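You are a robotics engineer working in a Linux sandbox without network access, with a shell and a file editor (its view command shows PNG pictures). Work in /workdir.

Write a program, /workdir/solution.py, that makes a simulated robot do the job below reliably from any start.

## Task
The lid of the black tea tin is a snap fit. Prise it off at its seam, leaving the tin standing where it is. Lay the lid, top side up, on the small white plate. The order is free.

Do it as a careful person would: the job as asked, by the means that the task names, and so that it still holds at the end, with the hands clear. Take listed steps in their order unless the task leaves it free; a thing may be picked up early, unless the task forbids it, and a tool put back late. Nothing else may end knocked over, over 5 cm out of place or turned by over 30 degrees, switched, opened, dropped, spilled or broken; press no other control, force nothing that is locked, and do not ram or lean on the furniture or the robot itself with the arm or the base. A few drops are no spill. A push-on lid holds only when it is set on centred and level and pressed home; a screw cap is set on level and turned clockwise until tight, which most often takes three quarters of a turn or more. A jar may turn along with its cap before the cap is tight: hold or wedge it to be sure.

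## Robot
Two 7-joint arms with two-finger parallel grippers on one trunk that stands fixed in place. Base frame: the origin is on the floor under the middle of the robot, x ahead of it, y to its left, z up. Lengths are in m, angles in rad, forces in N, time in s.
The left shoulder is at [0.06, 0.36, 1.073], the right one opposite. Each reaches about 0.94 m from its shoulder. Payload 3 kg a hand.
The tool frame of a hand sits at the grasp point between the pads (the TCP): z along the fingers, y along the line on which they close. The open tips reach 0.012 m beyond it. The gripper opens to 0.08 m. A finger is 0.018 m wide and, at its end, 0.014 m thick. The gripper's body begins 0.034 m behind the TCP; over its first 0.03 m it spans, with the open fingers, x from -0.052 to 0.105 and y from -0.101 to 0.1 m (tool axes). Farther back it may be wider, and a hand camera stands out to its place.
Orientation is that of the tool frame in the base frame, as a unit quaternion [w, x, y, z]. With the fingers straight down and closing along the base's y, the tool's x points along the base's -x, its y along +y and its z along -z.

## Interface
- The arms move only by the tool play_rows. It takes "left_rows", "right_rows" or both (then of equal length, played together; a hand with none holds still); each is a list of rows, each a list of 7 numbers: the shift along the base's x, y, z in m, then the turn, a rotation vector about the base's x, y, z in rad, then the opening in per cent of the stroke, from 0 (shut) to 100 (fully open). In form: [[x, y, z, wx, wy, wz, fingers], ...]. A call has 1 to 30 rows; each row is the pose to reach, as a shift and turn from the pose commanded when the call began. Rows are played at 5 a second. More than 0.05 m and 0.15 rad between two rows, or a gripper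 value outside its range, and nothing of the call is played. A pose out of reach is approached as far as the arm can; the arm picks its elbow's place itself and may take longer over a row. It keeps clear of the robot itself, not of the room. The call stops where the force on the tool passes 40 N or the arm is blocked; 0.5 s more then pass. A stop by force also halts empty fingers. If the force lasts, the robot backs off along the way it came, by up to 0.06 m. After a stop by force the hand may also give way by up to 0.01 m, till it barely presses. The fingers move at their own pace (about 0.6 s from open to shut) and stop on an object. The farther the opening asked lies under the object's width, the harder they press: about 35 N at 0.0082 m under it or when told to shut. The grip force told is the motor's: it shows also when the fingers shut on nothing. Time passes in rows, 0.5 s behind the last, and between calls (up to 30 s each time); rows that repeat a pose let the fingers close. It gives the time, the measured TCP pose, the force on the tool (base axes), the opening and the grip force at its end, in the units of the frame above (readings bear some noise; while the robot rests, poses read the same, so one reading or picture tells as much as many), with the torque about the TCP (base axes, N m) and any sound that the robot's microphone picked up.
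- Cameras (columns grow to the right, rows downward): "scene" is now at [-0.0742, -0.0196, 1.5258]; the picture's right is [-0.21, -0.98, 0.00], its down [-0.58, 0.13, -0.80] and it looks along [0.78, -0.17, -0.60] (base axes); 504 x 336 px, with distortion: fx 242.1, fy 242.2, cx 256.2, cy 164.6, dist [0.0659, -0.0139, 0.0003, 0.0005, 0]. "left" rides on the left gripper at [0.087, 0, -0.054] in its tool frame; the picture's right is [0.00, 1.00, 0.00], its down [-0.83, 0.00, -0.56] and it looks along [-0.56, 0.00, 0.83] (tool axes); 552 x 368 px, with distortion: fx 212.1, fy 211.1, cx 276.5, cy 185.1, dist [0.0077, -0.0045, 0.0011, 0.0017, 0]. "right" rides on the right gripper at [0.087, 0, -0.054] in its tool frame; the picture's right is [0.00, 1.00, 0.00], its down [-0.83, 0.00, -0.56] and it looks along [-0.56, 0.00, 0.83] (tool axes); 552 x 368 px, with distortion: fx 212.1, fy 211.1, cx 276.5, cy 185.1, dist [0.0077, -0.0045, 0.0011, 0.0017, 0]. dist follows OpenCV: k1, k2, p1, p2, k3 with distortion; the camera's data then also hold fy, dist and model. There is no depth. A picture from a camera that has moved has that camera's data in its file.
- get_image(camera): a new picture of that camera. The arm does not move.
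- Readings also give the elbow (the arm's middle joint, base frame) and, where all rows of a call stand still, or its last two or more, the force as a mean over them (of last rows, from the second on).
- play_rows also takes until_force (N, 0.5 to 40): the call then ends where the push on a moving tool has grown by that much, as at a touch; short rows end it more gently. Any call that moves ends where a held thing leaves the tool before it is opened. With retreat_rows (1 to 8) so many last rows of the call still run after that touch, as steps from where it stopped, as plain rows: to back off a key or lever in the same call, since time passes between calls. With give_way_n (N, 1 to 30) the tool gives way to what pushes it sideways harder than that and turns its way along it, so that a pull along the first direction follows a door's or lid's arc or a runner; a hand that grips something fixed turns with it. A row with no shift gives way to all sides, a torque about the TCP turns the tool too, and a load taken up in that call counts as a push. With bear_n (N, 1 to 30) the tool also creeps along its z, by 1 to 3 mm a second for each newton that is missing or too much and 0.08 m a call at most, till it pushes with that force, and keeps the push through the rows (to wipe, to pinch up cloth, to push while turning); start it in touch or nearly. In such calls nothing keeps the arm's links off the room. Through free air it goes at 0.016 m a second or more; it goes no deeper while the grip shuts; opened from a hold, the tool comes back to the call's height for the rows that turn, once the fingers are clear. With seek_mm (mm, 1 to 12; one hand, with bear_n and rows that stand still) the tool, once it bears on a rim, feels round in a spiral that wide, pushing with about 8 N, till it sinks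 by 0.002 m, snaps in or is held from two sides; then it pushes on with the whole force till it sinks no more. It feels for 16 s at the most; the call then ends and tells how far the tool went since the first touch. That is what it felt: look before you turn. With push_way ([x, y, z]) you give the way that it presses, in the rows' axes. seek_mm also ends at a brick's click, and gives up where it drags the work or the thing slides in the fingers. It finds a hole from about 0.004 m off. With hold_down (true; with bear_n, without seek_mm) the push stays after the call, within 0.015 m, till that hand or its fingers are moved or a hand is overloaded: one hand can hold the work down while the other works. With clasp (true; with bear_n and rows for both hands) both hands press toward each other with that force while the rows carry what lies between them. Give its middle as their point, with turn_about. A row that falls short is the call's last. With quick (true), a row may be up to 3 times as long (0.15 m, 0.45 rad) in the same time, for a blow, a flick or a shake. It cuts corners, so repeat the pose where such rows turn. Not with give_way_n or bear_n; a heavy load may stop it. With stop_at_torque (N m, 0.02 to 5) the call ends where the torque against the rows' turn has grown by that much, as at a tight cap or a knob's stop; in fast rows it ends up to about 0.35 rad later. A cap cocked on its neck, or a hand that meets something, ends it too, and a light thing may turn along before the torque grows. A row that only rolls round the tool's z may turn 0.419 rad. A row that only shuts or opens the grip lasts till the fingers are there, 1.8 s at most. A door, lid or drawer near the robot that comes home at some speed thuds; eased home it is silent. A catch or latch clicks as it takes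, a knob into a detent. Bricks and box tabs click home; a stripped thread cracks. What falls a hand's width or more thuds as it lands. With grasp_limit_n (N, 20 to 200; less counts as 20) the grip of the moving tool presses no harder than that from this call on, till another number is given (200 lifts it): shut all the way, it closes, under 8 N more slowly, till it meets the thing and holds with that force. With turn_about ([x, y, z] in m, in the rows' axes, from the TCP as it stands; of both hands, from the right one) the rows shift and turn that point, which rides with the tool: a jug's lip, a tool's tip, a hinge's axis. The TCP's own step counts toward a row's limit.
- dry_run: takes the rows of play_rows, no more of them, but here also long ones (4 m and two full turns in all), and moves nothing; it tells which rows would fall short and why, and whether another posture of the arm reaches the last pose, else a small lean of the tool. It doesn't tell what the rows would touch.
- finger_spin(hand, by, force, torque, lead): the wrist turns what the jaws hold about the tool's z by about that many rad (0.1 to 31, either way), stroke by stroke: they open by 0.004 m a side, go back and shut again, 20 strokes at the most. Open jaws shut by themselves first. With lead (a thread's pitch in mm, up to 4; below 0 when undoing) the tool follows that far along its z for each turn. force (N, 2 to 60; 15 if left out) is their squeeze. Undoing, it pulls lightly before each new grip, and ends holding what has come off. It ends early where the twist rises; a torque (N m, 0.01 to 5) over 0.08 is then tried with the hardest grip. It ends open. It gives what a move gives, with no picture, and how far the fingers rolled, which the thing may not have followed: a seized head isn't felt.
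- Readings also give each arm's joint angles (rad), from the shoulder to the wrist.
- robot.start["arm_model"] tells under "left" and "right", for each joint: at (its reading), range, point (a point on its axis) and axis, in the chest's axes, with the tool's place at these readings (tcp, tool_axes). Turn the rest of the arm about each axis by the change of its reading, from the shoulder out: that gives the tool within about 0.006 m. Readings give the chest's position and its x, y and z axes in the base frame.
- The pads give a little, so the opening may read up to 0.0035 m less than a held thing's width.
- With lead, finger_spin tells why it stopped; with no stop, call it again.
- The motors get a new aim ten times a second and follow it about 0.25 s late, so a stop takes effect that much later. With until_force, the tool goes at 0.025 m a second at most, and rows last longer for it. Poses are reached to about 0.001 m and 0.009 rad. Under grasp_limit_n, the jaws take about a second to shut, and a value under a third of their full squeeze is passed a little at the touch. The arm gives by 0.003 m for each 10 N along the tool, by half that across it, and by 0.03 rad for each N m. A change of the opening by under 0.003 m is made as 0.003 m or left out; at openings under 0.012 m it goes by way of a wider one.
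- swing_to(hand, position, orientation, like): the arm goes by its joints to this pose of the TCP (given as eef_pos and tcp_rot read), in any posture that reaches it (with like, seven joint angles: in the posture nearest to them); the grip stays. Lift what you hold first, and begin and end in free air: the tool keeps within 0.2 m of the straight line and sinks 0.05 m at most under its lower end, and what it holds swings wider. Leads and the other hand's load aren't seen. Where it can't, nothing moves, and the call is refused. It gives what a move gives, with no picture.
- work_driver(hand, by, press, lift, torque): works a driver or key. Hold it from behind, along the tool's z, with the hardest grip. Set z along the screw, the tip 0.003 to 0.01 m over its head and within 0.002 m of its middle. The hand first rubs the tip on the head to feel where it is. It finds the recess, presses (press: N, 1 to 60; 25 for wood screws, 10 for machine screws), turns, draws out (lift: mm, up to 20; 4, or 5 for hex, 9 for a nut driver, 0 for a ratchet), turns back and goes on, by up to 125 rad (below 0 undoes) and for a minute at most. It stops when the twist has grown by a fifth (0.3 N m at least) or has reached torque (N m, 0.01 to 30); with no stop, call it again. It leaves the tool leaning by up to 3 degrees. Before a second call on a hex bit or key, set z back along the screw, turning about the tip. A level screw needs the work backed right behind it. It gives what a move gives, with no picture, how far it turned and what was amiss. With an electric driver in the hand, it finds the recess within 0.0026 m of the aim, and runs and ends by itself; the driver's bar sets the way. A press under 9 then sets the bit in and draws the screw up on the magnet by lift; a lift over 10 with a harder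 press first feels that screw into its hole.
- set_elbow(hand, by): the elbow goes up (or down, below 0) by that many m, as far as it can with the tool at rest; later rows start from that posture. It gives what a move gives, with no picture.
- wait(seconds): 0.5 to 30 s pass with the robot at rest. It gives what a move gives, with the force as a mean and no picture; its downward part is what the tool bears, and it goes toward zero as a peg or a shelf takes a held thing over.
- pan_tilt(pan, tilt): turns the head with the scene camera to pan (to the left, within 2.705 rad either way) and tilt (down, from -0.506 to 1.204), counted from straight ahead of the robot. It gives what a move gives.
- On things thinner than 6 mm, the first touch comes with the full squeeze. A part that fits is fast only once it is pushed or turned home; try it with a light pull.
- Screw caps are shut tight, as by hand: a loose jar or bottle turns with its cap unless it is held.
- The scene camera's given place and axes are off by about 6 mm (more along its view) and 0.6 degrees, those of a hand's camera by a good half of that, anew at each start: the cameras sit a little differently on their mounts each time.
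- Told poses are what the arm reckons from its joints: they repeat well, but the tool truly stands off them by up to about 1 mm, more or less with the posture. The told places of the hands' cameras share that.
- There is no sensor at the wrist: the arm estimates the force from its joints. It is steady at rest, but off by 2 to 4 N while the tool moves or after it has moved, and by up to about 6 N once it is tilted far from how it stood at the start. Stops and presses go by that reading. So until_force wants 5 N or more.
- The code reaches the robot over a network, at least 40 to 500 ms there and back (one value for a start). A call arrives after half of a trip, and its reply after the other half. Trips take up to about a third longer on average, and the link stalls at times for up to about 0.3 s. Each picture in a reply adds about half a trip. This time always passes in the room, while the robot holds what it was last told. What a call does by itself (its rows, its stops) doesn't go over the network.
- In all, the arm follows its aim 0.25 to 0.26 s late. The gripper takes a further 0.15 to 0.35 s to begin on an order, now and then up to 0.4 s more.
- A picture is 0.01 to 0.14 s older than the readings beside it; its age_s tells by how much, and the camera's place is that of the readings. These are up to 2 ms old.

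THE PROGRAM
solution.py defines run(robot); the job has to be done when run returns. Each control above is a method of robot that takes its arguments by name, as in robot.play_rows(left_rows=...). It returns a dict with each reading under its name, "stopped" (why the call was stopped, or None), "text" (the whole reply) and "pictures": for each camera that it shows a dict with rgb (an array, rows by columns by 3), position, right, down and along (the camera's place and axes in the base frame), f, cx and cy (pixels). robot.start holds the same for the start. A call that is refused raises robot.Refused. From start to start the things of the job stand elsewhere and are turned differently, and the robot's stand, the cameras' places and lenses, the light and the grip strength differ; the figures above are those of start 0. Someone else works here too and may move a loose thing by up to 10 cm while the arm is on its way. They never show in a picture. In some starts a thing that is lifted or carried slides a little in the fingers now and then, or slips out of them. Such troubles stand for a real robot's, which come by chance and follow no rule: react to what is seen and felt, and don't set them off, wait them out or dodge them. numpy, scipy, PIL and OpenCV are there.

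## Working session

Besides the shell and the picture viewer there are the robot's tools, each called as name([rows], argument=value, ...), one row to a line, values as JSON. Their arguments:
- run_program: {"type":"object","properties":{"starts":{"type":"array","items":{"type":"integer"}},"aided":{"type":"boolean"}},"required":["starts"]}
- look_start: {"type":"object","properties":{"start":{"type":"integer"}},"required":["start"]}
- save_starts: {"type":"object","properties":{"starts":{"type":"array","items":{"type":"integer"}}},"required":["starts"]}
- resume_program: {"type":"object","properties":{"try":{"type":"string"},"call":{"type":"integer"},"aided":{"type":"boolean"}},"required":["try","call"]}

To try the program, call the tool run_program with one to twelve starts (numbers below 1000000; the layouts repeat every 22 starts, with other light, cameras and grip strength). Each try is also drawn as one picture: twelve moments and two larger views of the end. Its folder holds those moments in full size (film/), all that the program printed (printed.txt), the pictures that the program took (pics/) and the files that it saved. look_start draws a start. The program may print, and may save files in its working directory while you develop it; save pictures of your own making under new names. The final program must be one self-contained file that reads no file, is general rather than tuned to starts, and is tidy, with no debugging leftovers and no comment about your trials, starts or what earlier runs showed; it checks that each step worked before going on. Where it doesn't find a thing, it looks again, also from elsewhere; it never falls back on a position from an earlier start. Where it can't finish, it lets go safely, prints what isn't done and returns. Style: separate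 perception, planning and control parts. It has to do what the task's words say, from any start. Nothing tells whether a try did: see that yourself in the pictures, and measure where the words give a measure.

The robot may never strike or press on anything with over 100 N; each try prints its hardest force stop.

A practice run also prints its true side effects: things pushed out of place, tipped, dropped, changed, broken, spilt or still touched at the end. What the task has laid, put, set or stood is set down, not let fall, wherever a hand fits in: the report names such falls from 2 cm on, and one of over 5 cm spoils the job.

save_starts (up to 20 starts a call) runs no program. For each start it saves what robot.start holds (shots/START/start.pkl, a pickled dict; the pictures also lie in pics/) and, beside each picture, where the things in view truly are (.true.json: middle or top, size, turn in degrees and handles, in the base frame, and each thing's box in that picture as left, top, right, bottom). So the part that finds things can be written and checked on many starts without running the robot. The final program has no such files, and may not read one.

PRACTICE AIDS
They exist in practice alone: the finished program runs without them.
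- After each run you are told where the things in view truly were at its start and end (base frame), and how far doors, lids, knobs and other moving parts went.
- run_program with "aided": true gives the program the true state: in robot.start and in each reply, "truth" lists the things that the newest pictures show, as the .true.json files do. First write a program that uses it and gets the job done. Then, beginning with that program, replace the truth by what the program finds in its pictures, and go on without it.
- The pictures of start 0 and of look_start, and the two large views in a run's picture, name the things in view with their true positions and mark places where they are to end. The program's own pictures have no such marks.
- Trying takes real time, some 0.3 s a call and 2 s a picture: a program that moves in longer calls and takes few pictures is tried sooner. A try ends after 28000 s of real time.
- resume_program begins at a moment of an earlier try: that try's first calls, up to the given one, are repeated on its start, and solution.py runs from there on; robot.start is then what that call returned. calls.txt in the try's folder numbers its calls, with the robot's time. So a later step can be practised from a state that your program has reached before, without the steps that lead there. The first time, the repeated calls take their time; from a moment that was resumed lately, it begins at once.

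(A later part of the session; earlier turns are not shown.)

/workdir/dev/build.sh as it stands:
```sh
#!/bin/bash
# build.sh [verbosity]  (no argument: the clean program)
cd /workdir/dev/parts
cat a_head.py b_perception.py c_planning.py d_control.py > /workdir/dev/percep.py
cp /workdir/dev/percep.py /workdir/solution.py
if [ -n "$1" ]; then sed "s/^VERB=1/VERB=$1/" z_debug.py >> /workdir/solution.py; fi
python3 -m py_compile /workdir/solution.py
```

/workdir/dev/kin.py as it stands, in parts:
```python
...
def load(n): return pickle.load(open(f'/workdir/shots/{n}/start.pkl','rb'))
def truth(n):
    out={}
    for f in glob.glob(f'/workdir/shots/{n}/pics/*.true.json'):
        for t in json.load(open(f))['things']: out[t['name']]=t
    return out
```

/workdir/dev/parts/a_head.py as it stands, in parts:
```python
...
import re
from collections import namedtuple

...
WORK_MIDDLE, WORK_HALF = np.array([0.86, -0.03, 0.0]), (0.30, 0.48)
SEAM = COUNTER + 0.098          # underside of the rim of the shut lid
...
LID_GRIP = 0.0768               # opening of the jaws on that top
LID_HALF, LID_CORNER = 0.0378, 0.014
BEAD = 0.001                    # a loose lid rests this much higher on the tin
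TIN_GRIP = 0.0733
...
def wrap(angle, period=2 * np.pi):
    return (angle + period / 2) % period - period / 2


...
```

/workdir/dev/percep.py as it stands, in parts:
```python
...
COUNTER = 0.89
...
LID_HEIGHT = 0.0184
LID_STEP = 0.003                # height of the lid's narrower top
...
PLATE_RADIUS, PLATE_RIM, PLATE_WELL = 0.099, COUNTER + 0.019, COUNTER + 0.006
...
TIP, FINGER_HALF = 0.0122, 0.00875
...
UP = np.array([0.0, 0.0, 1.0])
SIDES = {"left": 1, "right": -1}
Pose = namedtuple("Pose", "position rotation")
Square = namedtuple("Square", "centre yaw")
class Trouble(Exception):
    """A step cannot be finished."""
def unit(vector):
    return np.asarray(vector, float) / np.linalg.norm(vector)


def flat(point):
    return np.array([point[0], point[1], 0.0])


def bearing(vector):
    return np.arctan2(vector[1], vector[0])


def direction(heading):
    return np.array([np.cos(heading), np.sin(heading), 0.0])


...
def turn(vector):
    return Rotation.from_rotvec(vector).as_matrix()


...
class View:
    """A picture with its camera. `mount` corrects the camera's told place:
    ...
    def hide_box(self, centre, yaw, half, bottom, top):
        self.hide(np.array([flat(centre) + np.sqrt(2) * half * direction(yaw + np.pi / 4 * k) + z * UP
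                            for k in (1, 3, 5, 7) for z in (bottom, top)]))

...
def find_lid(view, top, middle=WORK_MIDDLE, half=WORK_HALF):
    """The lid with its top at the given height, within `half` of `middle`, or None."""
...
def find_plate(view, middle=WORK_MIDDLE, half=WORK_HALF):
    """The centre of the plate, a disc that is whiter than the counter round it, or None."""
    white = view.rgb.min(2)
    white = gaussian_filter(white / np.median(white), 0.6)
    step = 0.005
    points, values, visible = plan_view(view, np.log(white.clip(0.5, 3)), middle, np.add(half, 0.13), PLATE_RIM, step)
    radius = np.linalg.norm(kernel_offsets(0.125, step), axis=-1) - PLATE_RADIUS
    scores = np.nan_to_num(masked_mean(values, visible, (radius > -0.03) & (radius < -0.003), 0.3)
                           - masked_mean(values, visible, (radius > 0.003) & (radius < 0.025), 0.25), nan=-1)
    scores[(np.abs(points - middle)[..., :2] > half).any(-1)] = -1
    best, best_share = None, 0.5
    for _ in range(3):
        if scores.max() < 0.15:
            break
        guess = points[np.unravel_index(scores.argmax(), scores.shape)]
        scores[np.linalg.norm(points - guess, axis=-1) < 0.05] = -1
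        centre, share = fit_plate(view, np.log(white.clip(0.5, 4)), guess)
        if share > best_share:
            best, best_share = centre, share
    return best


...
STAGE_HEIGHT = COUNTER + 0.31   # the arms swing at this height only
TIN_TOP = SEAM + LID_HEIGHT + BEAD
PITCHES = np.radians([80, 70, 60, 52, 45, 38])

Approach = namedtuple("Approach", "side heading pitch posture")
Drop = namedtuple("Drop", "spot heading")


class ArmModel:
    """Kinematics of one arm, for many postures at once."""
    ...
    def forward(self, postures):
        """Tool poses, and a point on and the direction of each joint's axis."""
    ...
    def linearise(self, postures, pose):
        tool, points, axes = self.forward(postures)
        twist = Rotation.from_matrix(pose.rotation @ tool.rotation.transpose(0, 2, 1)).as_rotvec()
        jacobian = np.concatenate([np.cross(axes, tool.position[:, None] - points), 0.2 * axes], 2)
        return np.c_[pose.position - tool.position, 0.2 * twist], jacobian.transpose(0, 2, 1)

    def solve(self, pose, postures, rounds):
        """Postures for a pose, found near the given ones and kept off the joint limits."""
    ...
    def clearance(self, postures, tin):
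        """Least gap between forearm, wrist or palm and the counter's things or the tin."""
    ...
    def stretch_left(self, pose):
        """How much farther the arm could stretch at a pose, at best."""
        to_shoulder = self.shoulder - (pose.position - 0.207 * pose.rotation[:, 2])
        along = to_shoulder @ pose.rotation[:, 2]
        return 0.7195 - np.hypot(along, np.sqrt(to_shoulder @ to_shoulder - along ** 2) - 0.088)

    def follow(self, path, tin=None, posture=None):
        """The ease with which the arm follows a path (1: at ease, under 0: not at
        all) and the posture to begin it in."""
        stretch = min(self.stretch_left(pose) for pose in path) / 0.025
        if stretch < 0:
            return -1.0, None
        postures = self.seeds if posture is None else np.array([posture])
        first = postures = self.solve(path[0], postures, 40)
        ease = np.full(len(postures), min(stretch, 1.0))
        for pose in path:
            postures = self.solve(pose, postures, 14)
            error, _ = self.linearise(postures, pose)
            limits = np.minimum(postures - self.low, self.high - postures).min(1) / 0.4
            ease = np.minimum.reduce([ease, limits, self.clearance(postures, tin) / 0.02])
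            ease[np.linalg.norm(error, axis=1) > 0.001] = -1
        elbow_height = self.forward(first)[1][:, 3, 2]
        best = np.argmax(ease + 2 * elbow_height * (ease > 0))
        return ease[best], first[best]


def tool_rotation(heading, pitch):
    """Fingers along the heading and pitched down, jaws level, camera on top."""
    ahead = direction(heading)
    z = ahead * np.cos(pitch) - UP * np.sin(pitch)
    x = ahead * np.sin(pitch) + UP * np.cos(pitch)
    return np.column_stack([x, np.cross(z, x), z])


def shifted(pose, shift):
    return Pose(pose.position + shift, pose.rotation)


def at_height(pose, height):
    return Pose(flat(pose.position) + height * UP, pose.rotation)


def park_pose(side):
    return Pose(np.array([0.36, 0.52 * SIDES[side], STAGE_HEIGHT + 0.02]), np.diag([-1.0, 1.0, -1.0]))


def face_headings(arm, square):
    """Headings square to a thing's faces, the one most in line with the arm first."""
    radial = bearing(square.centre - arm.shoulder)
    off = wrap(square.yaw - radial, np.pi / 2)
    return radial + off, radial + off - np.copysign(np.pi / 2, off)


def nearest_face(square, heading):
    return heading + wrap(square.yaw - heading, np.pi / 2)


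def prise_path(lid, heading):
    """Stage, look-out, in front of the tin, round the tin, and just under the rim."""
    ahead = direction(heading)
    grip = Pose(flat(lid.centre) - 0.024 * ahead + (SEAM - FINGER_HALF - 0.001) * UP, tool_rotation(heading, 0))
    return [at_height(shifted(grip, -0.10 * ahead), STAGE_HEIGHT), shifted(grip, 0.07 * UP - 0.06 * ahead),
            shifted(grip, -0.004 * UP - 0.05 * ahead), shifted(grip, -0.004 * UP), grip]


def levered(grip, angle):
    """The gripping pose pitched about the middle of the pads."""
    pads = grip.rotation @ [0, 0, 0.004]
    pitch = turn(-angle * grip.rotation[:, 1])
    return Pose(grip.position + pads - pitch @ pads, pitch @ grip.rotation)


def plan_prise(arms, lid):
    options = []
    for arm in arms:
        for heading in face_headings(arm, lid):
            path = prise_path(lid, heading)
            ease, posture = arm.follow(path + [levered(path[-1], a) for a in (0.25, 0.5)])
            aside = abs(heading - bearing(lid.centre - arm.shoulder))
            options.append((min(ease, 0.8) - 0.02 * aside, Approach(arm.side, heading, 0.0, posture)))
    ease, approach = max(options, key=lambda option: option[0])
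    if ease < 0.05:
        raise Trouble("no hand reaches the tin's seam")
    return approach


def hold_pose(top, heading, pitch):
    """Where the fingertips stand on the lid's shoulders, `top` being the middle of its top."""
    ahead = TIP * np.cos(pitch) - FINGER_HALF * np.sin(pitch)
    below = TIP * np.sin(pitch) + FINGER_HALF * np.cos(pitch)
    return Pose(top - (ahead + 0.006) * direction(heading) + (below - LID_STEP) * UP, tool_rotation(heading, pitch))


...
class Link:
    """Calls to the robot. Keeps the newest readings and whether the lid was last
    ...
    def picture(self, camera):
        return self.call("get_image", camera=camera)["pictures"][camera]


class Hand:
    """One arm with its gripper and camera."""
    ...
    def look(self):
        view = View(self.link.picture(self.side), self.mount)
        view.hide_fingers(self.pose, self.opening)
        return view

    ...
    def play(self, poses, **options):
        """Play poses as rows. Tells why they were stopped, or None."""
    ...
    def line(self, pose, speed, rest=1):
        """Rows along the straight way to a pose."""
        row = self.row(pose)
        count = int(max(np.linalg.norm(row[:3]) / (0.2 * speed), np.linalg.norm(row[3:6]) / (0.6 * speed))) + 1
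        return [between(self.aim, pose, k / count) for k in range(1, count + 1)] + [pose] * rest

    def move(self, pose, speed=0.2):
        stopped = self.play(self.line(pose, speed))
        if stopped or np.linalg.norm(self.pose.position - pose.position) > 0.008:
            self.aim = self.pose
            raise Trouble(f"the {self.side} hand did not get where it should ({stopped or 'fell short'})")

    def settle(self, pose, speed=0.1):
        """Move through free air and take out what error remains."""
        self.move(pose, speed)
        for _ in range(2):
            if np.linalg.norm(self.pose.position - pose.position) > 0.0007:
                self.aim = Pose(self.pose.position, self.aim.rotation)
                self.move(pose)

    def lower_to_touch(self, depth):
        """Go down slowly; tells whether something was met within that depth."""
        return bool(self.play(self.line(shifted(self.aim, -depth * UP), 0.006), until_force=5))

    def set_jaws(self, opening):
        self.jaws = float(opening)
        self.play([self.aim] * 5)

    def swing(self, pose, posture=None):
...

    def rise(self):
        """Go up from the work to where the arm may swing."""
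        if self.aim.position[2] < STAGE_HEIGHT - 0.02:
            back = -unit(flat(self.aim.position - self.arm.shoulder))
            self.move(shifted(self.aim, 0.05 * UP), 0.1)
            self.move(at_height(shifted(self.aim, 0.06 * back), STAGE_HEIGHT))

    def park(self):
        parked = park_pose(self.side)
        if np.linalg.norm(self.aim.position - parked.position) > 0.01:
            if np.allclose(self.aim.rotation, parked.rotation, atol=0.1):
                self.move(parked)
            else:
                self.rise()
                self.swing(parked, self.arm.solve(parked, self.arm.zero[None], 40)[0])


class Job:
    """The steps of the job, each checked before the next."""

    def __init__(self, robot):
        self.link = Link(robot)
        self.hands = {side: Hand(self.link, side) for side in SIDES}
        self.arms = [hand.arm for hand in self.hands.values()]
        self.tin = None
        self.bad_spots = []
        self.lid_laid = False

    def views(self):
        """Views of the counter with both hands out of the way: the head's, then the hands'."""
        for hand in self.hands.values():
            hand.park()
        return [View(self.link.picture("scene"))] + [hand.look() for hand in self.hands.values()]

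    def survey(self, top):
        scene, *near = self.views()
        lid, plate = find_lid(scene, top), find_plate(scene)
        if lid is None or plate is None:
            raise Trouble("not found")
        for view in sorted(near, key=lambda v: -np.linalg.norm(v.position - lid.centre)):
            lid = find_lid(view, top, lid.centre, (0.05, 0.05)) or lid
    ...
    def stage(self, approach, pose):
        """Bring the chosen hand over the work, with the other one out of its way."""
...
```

View /workdir/runs/028_start16/film.png

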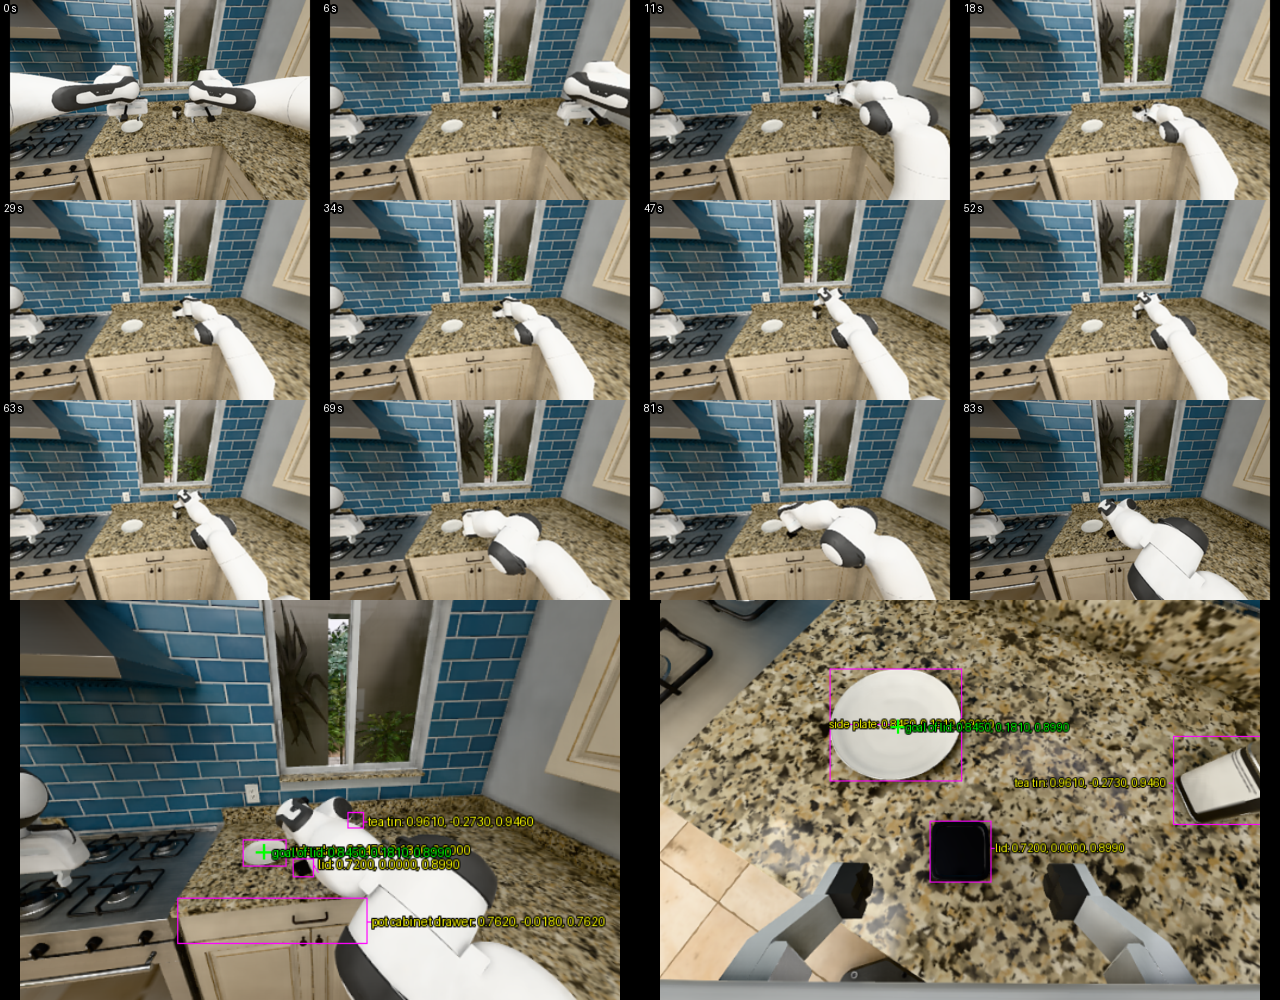

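```bash
cd /workdir; python3 - <<'EOF'
p='dev/parts/c_planning.py'; s=open(p).read()
a=s.index("    def follow(self"); b=s.index("def tool_rotation")
s=s[:a]+'''    def swivel(self, postures):
        """How far the elbow is swung aside from straight up."""
        _, points, _ = self.forward(postures)
        normal = np.cross(points[:, 3] - self.shoulder, points[:, 4] - self.shoulder)
        upright = np.cross(UP, points[:, 4] - self.shoulder)
        cosine = (normal * upright).sum(1) / np.linalg.norm(normal, axis=1) / np.linalg.norm(upright, axis=1)
        return np.arccos(cosine.clip(-1, 1))

    def follow(self, path, tin=None, posture=None):
        """The ease with which the arm follows a path (1: at ease, under 0: not at
        all) and the posture to begin it in."""
        stretch = min(self.stretch_left(pose) for pose in path) / 0.025
        if stretch < 0:
            return -1.0, None
        postures = self.seeds if posture is None else np.array([posture])
        first = postures = self.solve(path[0], postures, 40 if posture is None else 4)
        ease = np.full(len(postures), min(stretch, 1.0))
        for pose in path:
            postures = self.solve(pose, postures, 14)
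            error, _ = self.linearise(postures, pose)
            limits = np.minimum(postures - self.low, self.high - postures).min(1)
            ease = np.minimum.reduce([ease, limits / 0.4, self.clearance(postures, tin) / 0.02,
                                      (0.9 - self.swivel(postures)) / 0.5])
            ease[np.linalg.norm(error, axis=1) > 0.001] = -1
            if ease.max() < 0:
                return -1.0, None
        best = np.argmax(ease - 0.4 * self.swivel(first) * (ease > 0) + (ease > 0))
        return ease[best], first[best]


'''+s[b:]
a=s.index("def hold_pose")
s=s[:a]+'''def hold_pose(top, heading, hold):
    """Where the fingertips stand on the lid's shoulders, `top` being the middle of its top."""
    ahead = TIP * np.cos(hold.pitch) - FINGER_HALF * np.sin(hold.pitch)
    below = TIP * np.sin(hold.pitch) + FINGER_HALF * np.cos(hold.pitch)
    return Pose(top - (ahead + hold.inset) * direction(heading) + (below - LID_STEP) * UP,
                tool_rotation(heading, hold.pitch))


def lifted(pose, hold):
    """The pose at the height at which the held lid passes over the tin."""
    return at_height(pose, hold_pose((TIN_TOP + LID_HEIGHT + 0.008) * UP, 0, hold).position[2])


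def staged(pose):
    """The pose drawn back and up to where the arm may swing."""
    return at_height(shifted(pose, -0.09 * unit(flat(pose.rotation[:, 0] + pose.rotation[:, 2]))), STAGE_HEIGHT)


def pick_path(lid, heading, hold):
    """Stage, look-out, just over the lid, on it, and with it lifted."""
    on = hold_pose(lid.centre, heading, hold)
    return [staged(on), shifted(on, 0.05 * UP), shifted(on, 0.010 * UP), on, lifted(on, hold)]


def drop_path(drop, hold):
    """High over a spot, low over it, with the lid lying on it, look-out, and stage."""
    down = hold_pose(drop.spot + LID_HEIGHT * UP, drop.heading, hold)
    return [lifted(down, hold), shifted(down, 0.03 * UP), down, shifted(down, 0.07 * UP), staged(down)]


def between(start, end, share):
    twist = Rotation.from_matrix(end.rotation @ start.rotation.T).as_rotvec()
    return Pose(start.position + share * (end.position - start.position), turn(share * twist) @ start.rotation)


def plan_drop(arm, route, posture, hold, spot, tin, demand):
    """How the arm, at the end of a route, can lay the lid on a spot, or None."""
    radial = bearing(spot - arm.shoulder)
    if spot[2] > COUNTER:
        spot = spot - demand.shortfall * direction(radial)
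    for off in (0, 0.3, -0.3, 0.6, -0.6, 0.9, -0.9):
        drop = Drop(spot, radial + off)
        path = drop_path(drop, hold)
        if route:
            path = route + [between(route[-1], path[0], share) for share in (0.33, 0.67)] + path
        if arm.follow(path, tin, posture)[0] >= demand.ease:
            return drop
    return None


def plan_leg(arm, lid, spot, tin, demand, holds):
    """One hand's way with the lid to a spot: approach and drop, or None."""
    for hold in holds:
        for heading in face_headings(arm, lid):
            route = pick_path(lid, heading, hold)
            ease, posture = arm.follow(route, tin)
            drop = ease >= demand.ease and plan_drop(arm, route, posture, hold, spot, tin, demand)
            if drop:
                return Approach(arm.side, heading, hold, posture), drop
    return None


def relay_spots(tin, plate, refused):
    """Free places on the counter between the arms, the handiest first."""
    spots = [np.array([x, y, COUNTER]) for x in (0.72, 0.76, 0.80) for y in np.arange(-0.15, 0.16, 0.03)]
    keep_off = [(tin, 0.15), (plate, PLATE_RADIUS + 0.08)] + [(spot, 0.07) for spot in refused]
    free = [s for s in spots if all(np.linalg.norm(flat(s - p)) > gap for p, gap in keep_off)]
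    return sorted(free, key=lambda s: np.hypot(s[0], abs(s[1]) + 0.3))[:4]


def plan_carry(arms, lid, plate, tin, refused):
    """The next leg of the lid's way: straight to the plate or, where that is too
    far, to a place from which the rest can be done."""
    well = flat(plate) + PLATE_WELL * UP
    for demand in DEMANDS:
        holds = [Hold(pitch, demand.inset) for pitch in PITCHES]
        finishers = []
        for arm in sorted(arms, key=lambda arm: np.linalg.norm(well - arm.shoulder)):
            fit = [hold for hold in holds if plan_drop(arm, [], None, hold, well, tin, demand)]
            leg = plan_leg(arm, lid, well, tin, demand, fit)
            if leg:
                return leg
            finishers.append((arm, fit))
        if not any(fit for _, fit in finishers):
            continue
        for spot in relay_spots(tin, plate, refused):
            for first in arms:
                leg = plan_leg(first, lid, spot, tin, demand, holds)
                relayed = leg and Square(spot + LID_HEIGHT * UP, leg[1].heading)
                if leg and any(plan_leg(arm, relayed, well, tin, demand, fit) for arm, fit in finishers):
                    return leg
    raise Trouble("no hand can take the lid to the plate")

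'''
s=s.replace('''PITCHES = np.radians([80, 70, 60, 52, 45, 38])

Approach = namedtuple("Approach", "side heading pitch posture")
Drop = namedtuple("Drop", "spot heading")
''','''PITCHES = np.radians([80, 70, 63, 55, 46, 38])

Hold = namedtuple("Hold", "pitch inset")    # inset: how far short of the lid's middle
Approach = namedtuple("Approach", "side heading hold posture")
Drop = namedtuple("Drop", "spot heading")

# What a plan must offer, from the best down to the least: the arm's ease, the
# hold's inset, and how far short of the plate's middle the lid may lie.
Demand = namedtuple("Demand", "ease inset shortfall")
DEMANDS = [Demand(0.6, 0.006, 0), Demand(0.4, 0.010, 0.005), Demand(0.3, 0.014, 0.012),
           Demand(0.2, 0.016, 0.02), Demand(0.1, 0.016, 0.028), Demand(0.05, 0.016, 0.036)]
''')
s=s.replace("Approach(arm.side, heading, 0.0, posture)","Approach(arm.side, heading, None, posture)")
s=s.replace("return [at_height(shifted(grip, -0.10 * ahead), STAGE_HEIGHT), shifted(grip, 0.07 * UP - 0.06 * ahead),","return [staged(grip), shifted(grip, 0.07 * UP - 0.06 * ahead),")
open(p,'w').write(s)
EOF
dev/build.sh 2
cat > dev/tplan.py <<'EOF'
import sys,time; sys.path.insert(0,'/workdir/dev')
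from kin import load,truth
from percep import *
np.set_printoptions(precision=2,suppress=True,linewidth=160)
for n in range(22):
    s=load(n); T=truth(n); L=np.array(T['lid']['centre']); P=np.array(T['side plate']['centre']); t0=time.time()
    arms=[ArmModel(s,h) for h in SIDES]; A={a.side:a for a in arms}
    lid=Square(flat(L)+TIN_TOP*UP,np.radians(T['lid']['yaw']))
    a=plan_prise(arms,lid); line='%2d prise %5s %4.0f'%(n,a.side,np.degrees(a.heading-bearing(L-A[a.side].shoulder)))
    for k in range(3):
        try: a,d=plan_carry(arms,lid,P,L,[])
        except Trouble as e: line+=str(e); break
        line+=' | %5s p%.0f i%.0f off%4.0f -> %3.0f short %.0f'%(a.side,np.degrees(a.hold.pitch),a.hold.inset*1000,np.degrees(a.heading-bearing(lid.centre-A[a.side].shoulder)),np.degrees(d.heading-bearing(d.spot-A[a.side].shoulder)),1000*np.linalg.norm(flat(d.spot-P)))
        if d.spot[2]>COUNTER+0.001: break
        lid=Square(d.spot+LID_HEIGHT*UP,d.heading)
    print(line,'%.1fs'%(time.time()-t0))
EOF
python3 dev/tplan.py
```

```text
 0 prise  left  -16 | right p80 i6 off -70 ->   0 short 0 1.1s
 1 prise right  -27 |  left p80 i6 off  28 ->   0 short 0 0.6s
 2 prise  left  -19 | right p80 i6 off -75 ->   0 short 0 1.2s
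 3 prise  left  -41 |  left p46 i6 off  49 ->   0 short 0 0.5s
 4 prise right  -79 |  left p80 i6 off -17 ->   0 short 0 0.6s
 5 prise right   25 |  left p70 i6 off  -9 ->   0 short 0 0.6s
 6 prise  left  -38 |  left p38 i6 off -38 -> -34 short 0 0.9s
 7 prise right  -23 | right p80 i6 off -23 ->   0 short 0 0.9s
 8 prise right   43 |  left p38 i6 off   2 ->   0 short 0 0.4s
 9 prise  left  -22 |  left p46 i6 off  68 ->   0 short 0 0.6s
10 prise right   31 |  left p63 i6 off  -9 ->   0 short 0 0.6s
11 prise right   40 |  left p70 i6 off   5 ->   0 short 0 0.6s
12 prise  left  -19 |  left p46 i10 off  71 ->  -0 short 5 5.7s
13 prise right  -30 | right p55 i6 off -30 ->   0 short 0 0.7s
14 prise right   26 |  left p63 i6 off -11 ->   0 short 0 0.7s
15 prise right   39 | right p80 i6 off -51 ->   0 short 242 |  left p46 i6 off  57 ->   0 short 0 0.8s
16 prise right   31 | right p38 i14 off  31 ->  34 short 220 |  left p80 i6 off   2 ->   0 short 0 2.4s
17 prise  left  -27 | right p70 i6 off   3 ->   0 short 0 0.8s
18 prise right  -21 |  left p55 i6 off  30 ->   0 short 0 0.5s
19 prise right   38 |  left p63 i6 off   5 ->   0 short 0 0.6s
20 prise right  -75 | right p80 i6 off  15 ->   0 short 305 |  left p55 i6 off  57 ->   0 short 0 0.8s
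21 prise right  -23 | right p63 i16 off -23 ->   0 short 36 2.7s
```

```bash
cd /workdir; python3 - <<'EOF'
p='dev/parts/c_planning.py'; s=open(p).read()
s=s.replace('''def staged(pose):
    """The pose drawn back and up to where the arm may swing."""
    return at_height(shifted(pose, -0.09 * unit(flat(pose.rotation[:, 0] + pose.rotation[:, 2]))), STAGE_HEIGHT)


''','')
s=s.replace('''def park_pose(side):
    return Pose(np.array([0.36, 0.52 * SIDES[side], STAGE_HEIGHT + 0.02]), np.diag([-1.0, 1.0, -1.0]))
''','''def drawn_back(pose, distance):
    return shifted(pose, -distance * unit(np.cross(UP, pose.rotation[:, 1])))


def staged(pose):
    """The pose drawn back and up to where the arm may swing."""
    return at_height(drawn_back(pose, 0.09), STAGE_HEIGHT)


def park_pose(side):
    return Pose(np.array([0.36, 0.52 * SIDES[side], STAGE_HEIGHT + 0.02]), np.diag([-1.0, 1.0, -1.0]))


def viewing_pose(arm, point):
    """The parked hand brought to where its camera sees a point ahead of the fingers."""
    way = flat(point - arm.shoulder) - [0.17, 0, 0]
    way *= min(1, 0.66 / np.linalg.norm(way))
    parked = park_pose(arm.side)
    return Pose(flat(arm.shoulder) + way + parked.position[2] * UP, parked.rotation)
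''')
s=s.replace("return [lifted(down, hold), shifted(down, 0.03 * UP), down, shifted(down, 0.07 * UP), staged(down)]",
"return [lifted(drawn_back(down, 0.025), hold), shifted(down, 0.03 * UP), down, staged(down)]")
s=s.replace('"""High over a spot, low over it, with the lid lying on it, look-out, and stage."""','"""High over a spot, low over it, with the lid lying on it, and stage."""')
s=s.replace('''def plan_carry(arms''','''def replan_drop(arm, pose, posture, hold, plate, tin, refused):
    """Where the lid goes from the pose it is held in: on the plate or else on the counter."""
    for spot in [flat(plate) + PLATE_WELL * UP] + relay_spots(tin, plate, refused):
        for demand in DEMANDS[1:]:
            drop = plan_drop(arm, [pose, lifted(drawn_back(pose, 0.025), hold)], posture, hold, spot, tin, demand)
            if drop:
                return drop
    raise Trouble("there is no place in reach to lay the lid")


def plan_carry(arms''')
open(p,'w').write(s)

p='dev/parts/d_control.py'; s=open(p).read()
a=s.index("    def rise(self)")
s=s[:a]+'''    def rise(self):
        """Go up from the work, as far as the arm can, to where it may swing."""
        if self.aim.position[2] < STAGE_HEIGHT - 0.02:
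            self.play(self.line(shifted(self.aim, 0.04 * UP), 0.1))
            self.play(self.line(staged(self.aim), 0.15))
            self.aim = self.pose

    def park(self):
        parked = park_pose(self.side)
        if np.linalg.norm(self.aim.position - parked.position) < 0.01:
            return
        if np.allclose(self.aim.rotation, parked.rotation, atol=0.1):
            self.move(parked)
        else:
            self.rise()
            self.swing(parked, self.arm.solve(parked, self.arm.zero[None], 40)[0])


class Job:
    """The steps of the job. Each begins with a fresh look at how things stand."""

    def __init__(self, robot):
        self.link = Link(robot)
        self.hands = {side: Hand(self.link, side) for side in SIDES}
        self.arms = [hand.arm for hand in self.hands.values()]
        self.lid = self.tin = self.plate = None
        self.lid_lifted = self.lid_laid = False
        self.uneven_spots = []

    def do(self):
        """Work on until the lid is seen lying on the plate. Gives the last trouble, or None."""
        trouble = None
        for _ in range(14):
            try:
                self.survey()
                if not self.link.lid_loose:
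                    self.prise()
                elif self.lid_laid and np.linalg.norm(flat(self.lid.centre - self.plate)) < 0.05:
                    return None
                else:
                    self.carry()
            except Trouble as error:
                trouble = error
        return trouble or Trouble("the lid did not stay where it was laid")

    def only(self, side):
        """One hand, with the other out of its way."""
        for other in self.hands.values():
            if other.side != side:
                other.park()
        return self.hands.get(side)

    def view_of(self, point):
        arm = min(self.arms, key=lambda arm: np.linalg.norm(point - arm.shoulder))
        hand = self.only(arm.side)
        hand.move(viewing_pose(arm, point))
        return hand.look()

    def search(self, name, find, overview):
        """Find a thing in the overview and make sure of it from close by. Failing
        that, look for it from several places along the counter."""
        places = (WORK_MIDDLE + [x, y, 0] for x in (-0.12, 0.12) for y in (-0.28, 0, 0.28))
        for view in chain([overview], map(self.view_of, places)):
            rough = find(view, WORK_MIDDLE, WORK_HALF)
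            if rough:
                found = find(self.view_of(rough.centre), rough.centre, (0.12, 0.12))
                if found:
                    return found
        raise Trouble(f"the {name} was not found")

    def lid_anywhere(self, view, middle, half):
        """The lid on the tin or, once it has been lifted, on the counter or the plate."""
        if not self.lid_lifted:
            return find_lid(view, TIN_TOP - BEAD * (not self.link.lid_loose), middle, half)
        on_tin = find_lid(view, TIN_TOP, self.tin, (0.03, 0.03))
        view.hide_box(self.tin, 0, 0.05, COUNTER, TIN_TOP)
        lid = find_lid(view, COUNTER + LID_HEIGHT, middle, half)
        if lid and np.linalg.norm(flat(lid.centre - self.plate)) < PLATE_RADIUS:
            return find_lid(view, PLATE_WELL + LID_HEIGHT, lid.centre, (0.02, 0.02)) or lid
        return lid or on_tin

    def survey(self):
        self.only(None)
        overview = self.link.picture("scene")
        self.plate = self.search("plate", find_plate, View(overview)).centre
        self.lid = self.search("lid", self.lid_anywhere, View(overview))
        if self.lid.centre[2] > SEAM:
            self.tin = flat(self.lid.centre)

    def stage(self, approach, pose):
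        hand = self.only(approach.side)
        hand.swing(pose, approach.posture)
        return hand

    def sight(self, hand):
        """The lid, seen anew by the hand; it has to lie about where it was planned for."""
        seen = find_lid(hand.look(), self.lid.centre[2], self.lid.centre, (0.04, 0.04))
        if (not seen or np.linalg.norm(seen.centre - self.lid.centre) > 0.02
                or abs(wrap(seen.yaw - self.lid.yaw, np.pi / 2)) > 0.15):
            raise Trouble("the lid is no longer where it was seen")
        return seen

    def prise(self):
        approach = plan_prise(self.arms, self.lid)
        path = prise_path(self.lid, approach.heading)
        hand = self.stage(approach, path[0])
        try:
            for index in (1, 2):
                self.lid = self.sight(hand)
                path = prise_path(self.lid, nearest_face(self.lid, approach.heading))
                hand.settle(path[index], 0.15)
            if np.linalg.norm(self.sight(hand).centre - self.lid.centre) > 0.01:
                raise Trouble("the tin has been moved")
            hand.move(path[3], 0.05)
            hand.move(path[4], 0.02)
            self.lever(hand, path[4])
        finally:
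            if hand.jaws < 100:
                hand.set_jaws(100)
            if hand.aim.position[2] < TIN_TOP:
                hand.play(hand.line(at_height(hand.aim, path[3].position[2]), 0.02))
                hand.play(hand.line(drawn_back(hand.aim, 0.06), 0.06))
            hand.play(hand.line(path[0], 0.2))

    def lever(self, hand, grip):
        """Grip the tin under the rim, bear down a little and pitch until the lid
        pops. Then lift the rim clear of the bead, lest the lid slip back on."""
        hand.set_jaws(0)
        if abs(hand.opening - TIN_GRIP) > 0.002:
            raise Trouble("the fingers did not get round the tin")
        pressed, popped_at = shifted(grip, -0.002 * UP), np.inf
        for angle in np.radians(np.arange(6, 43, 6)):
            if hand.play([levered(pressed, angle - back) for back in np.radians([4, 2, 0, 0])]):
                break
            if self.link.lid_loose:
                popped_at = min(popped_at, angle)
            if angle > popped_at + 0.2:
                break
        hand.move(hand.pose)
        hand.set_jaws(95)
        if self.link.lid_loose:
            hand.move(shifted(hand.aim, 0.003 * UP), 0.01)
        hand.move(shifted(hand.aim, -0.006 * UP), 0.01)
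        if not self.link.lid_loose:
            raise Trouble("the lid did not come loose")

    def carry(self):
        approach, drop = plan_carry(self.arms, self.lid, self.plate, self.tin, self.uneven_spots)
        hand = self.stage(approach, pick_path(self.lid, approach.heading, approach.hold)[0])
        self.lid_laid = False
        try:
            self.pick(hand, approach)
            self.lay(hand, drop, approach.hold)
        finally:
            if self.holds_lid(hand) and self.lid_lifted:
                hand.lower_to_touch(hand.aim.position[2] - COUNTER, 0.02)
            if hand.jaws < 100:
                hand.set_jaws(100)
            hand.rise()

    @staticmethod
    def holds_lid(hand):
        return hand.jaws == 0 and abs(hand.opening - LID_GRIP) < 0.0028

    def pick(self, hand, approach):
        """Take the lid by its top. A first squeeze centres it between the pads, so
        that both fingertips can then stand on its shoulders for the full hold."""
        for index in (1, 2, 2):
            self.lid = self.sight(hand)
            path = pick_path(self.lid, nearest_face(self.lid, approach.heading), approach.hold)
            hand.settle(path[index])
        on = path[3]
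        hand.move(shifted(on, 0.001 * UP), 0.01)
        hand.set_jaws(0)
        hand.set_jaws(100)
        hand.move(shifted(on, -0.0015 * UP), 0.005)
        hand.set_jaws(0)
        if not self.holds_lid(hand):
            raise Trouble("the fingers missed the lid")
        if not self.link.lid_loose:
            raise Trouble("the lid snapped back on")
        self.lid_lifted = True
        hand.move(shifted(on, 0.02 * UP), 0.02)
        hand.move(path[4], 0.08)

    def lay(self, hand, drop, hold):
        """Bring the lid low over its place, make sure of that, and set it down by touch."""
        for _ in range(4):
            path = drop_path(drop, hold)
            if np.linalg.norm(flat(path[1].position - hand.aim.position)) > 0.04:
                hand.move(lifted(drawn_back(hand.aim, 0.025 * (hand.aim.position[2] < TIN_TOP)), hold), 0.1)
                hand.move(path[0], 0.12)
            hand.move(path[1], 0.1)
            if not self.holds_lid(hand):
                raise Trouble("the lid slipped out of the fingers")
            onto_plate = drop.spot[2] > COUNTER
            if not onto_plate or self.plate_stayed(hand, drop):
                if self.touch_down(hand, path[2]) or onto_plate:
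                    hand.set_jaws(100)
                    hand.move(shifted(hand.aim, 0.012 * UP), 0.03)
                    self.lid_laid = onto_plate
                    return
                self.uneven_spots.append(drop.spot)
                hand.move(path[1], 0.05)
            drop = replan_drop(hand.arm, hand.aim, hand.posture, hold, self.plate, self.tin, self.uneven_spots)
        raise Trouble("no place for the lid could be made sure of")

    def plate_stayed(self, hand, drop):
        """Look for the plate round the held lid, or else from the head, and note where it is."""
        view = hand.look()
        view.hide_box(drop.spot, drop.heading, LID_HALF + 0.003, drop.spot[2] + 0.03, drop.spot[2] + 0.03 + LID_HEIGHT)
        seen = (find_plate(view, self.plate, (0.13, 0.13))
                or find_plate(View(self.link.picture("scene"))))
        if not seen:
            raise Trouble("the plate is no longer where it was seen")
        stayed = np.linalg.norm(seen.centre - self.plate) < 0.008
        self.plate = seen.centre
        return stayed

    @staticmethod
    def touch_down(hand, down):
        """Lower the lid until it is felt to rest. Tells whether it lies as low as it should."""
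        hand.move(shifted(down, 0.012 * UP), 0.04)
        for _ in range(3):
            hand.lower_to_touch(hand.aim.position[2] - down.position[2] + 0.008)
            if hand.pose.position[2] < down.position[2] + 0.003:
                return True
        return False


def run(robot):
    job = Job(robot)
    trouble = job.do()
    try:
        job.only(None)
    except Trouble as error:
        print("A hand could not be parked:", error)
    if trouble:
        undone = "laid on the plate" if job.link.lid_loose else "prised off or laid on the plate"
        print(f"Not done: the lid is not {undone}; {trouble}.")
'''
s=s.replace('''    def lower_to_touch(self, depth):
        """Go down slowly; tells whether something was met within that depth."""
        return bool(self.play(self.line(shifted(self.aim, -depth * UP), 0.006), until_force=5))''','''    def lower_to_touch(self, depth, speed=0.006):
        """Go down slowly; tells whether something was met within that depth."""
        return bool(self.play(self.line(shifted(self.aim, -depth * UP), speed), until_force=5))''')
open(p,'w').write(s)

p='dev/parts/b_perception.py'; s=open(p).read()
s=s.replace("best, best_share = centre, share","best, best_share = Found(centre, 0.0), share")
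s=s.replace('"""The centre of the plate, a disc','"""The plate, a disc')
open(p,'w').write(s)
EOF
sed -i 's/\bSquare\b/Found/g' dev/parts/*.py dev/tplan.py; sed -i 's/^from collections import namedtuple/from collections import namedtuple\nfrom itertools import chain/' dev/parts/a_head.py
sed -i 's/def face_headings(arm, square)/def face_headings(arm, lid)/; s/square\.centre/lid.centre/; s/square\.yaw/lid.yaw/; s/def nearest_face(square/def nearest_face(lid/' dev/parts/c_planning.py
dev/build.sh 1; python3 dev/tplan.py | sed -n '4p;9p;13p;16,17p;21,22p'; python3 -c "
import sys; sys.path.insert(0,'dev')
from percep import *
print(drawn_back(Pose(np.zeros(3),tool_rotation(0.3,0.5)),1).position)"
```

```text
 3 prise  left  -41 |  left p46 i6 off  49 ->   0 short 0 0.5s
 8 prise right   43 |  left p38 i6 off   2 ->   0 short 0 0.4s
12 prise  left  -19 |  left p46 i10 off  71 ->  -0 short 5 4.9s
15 prise right   39 | right p80 i6 off -51 ->   0 short 242 |  left p46 i6 off  57 ->   0 short 0 1.0s
16 prise right   31 | right p38 i14 off  31 ->  34 short 220 |  left p80 i6 off   2 ->   0 short 0 2.3s
20 prise right  -75 | right p80 i6 off  15 ->   0 short 305 |  left p55 i6 off  57 ->   0 short 0 1.0s
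21 prise right  -23 | right p63 i16 off -23 ->   0 short 28 2.2s
[-0.95533649 -0.29552021  0.        ]
```

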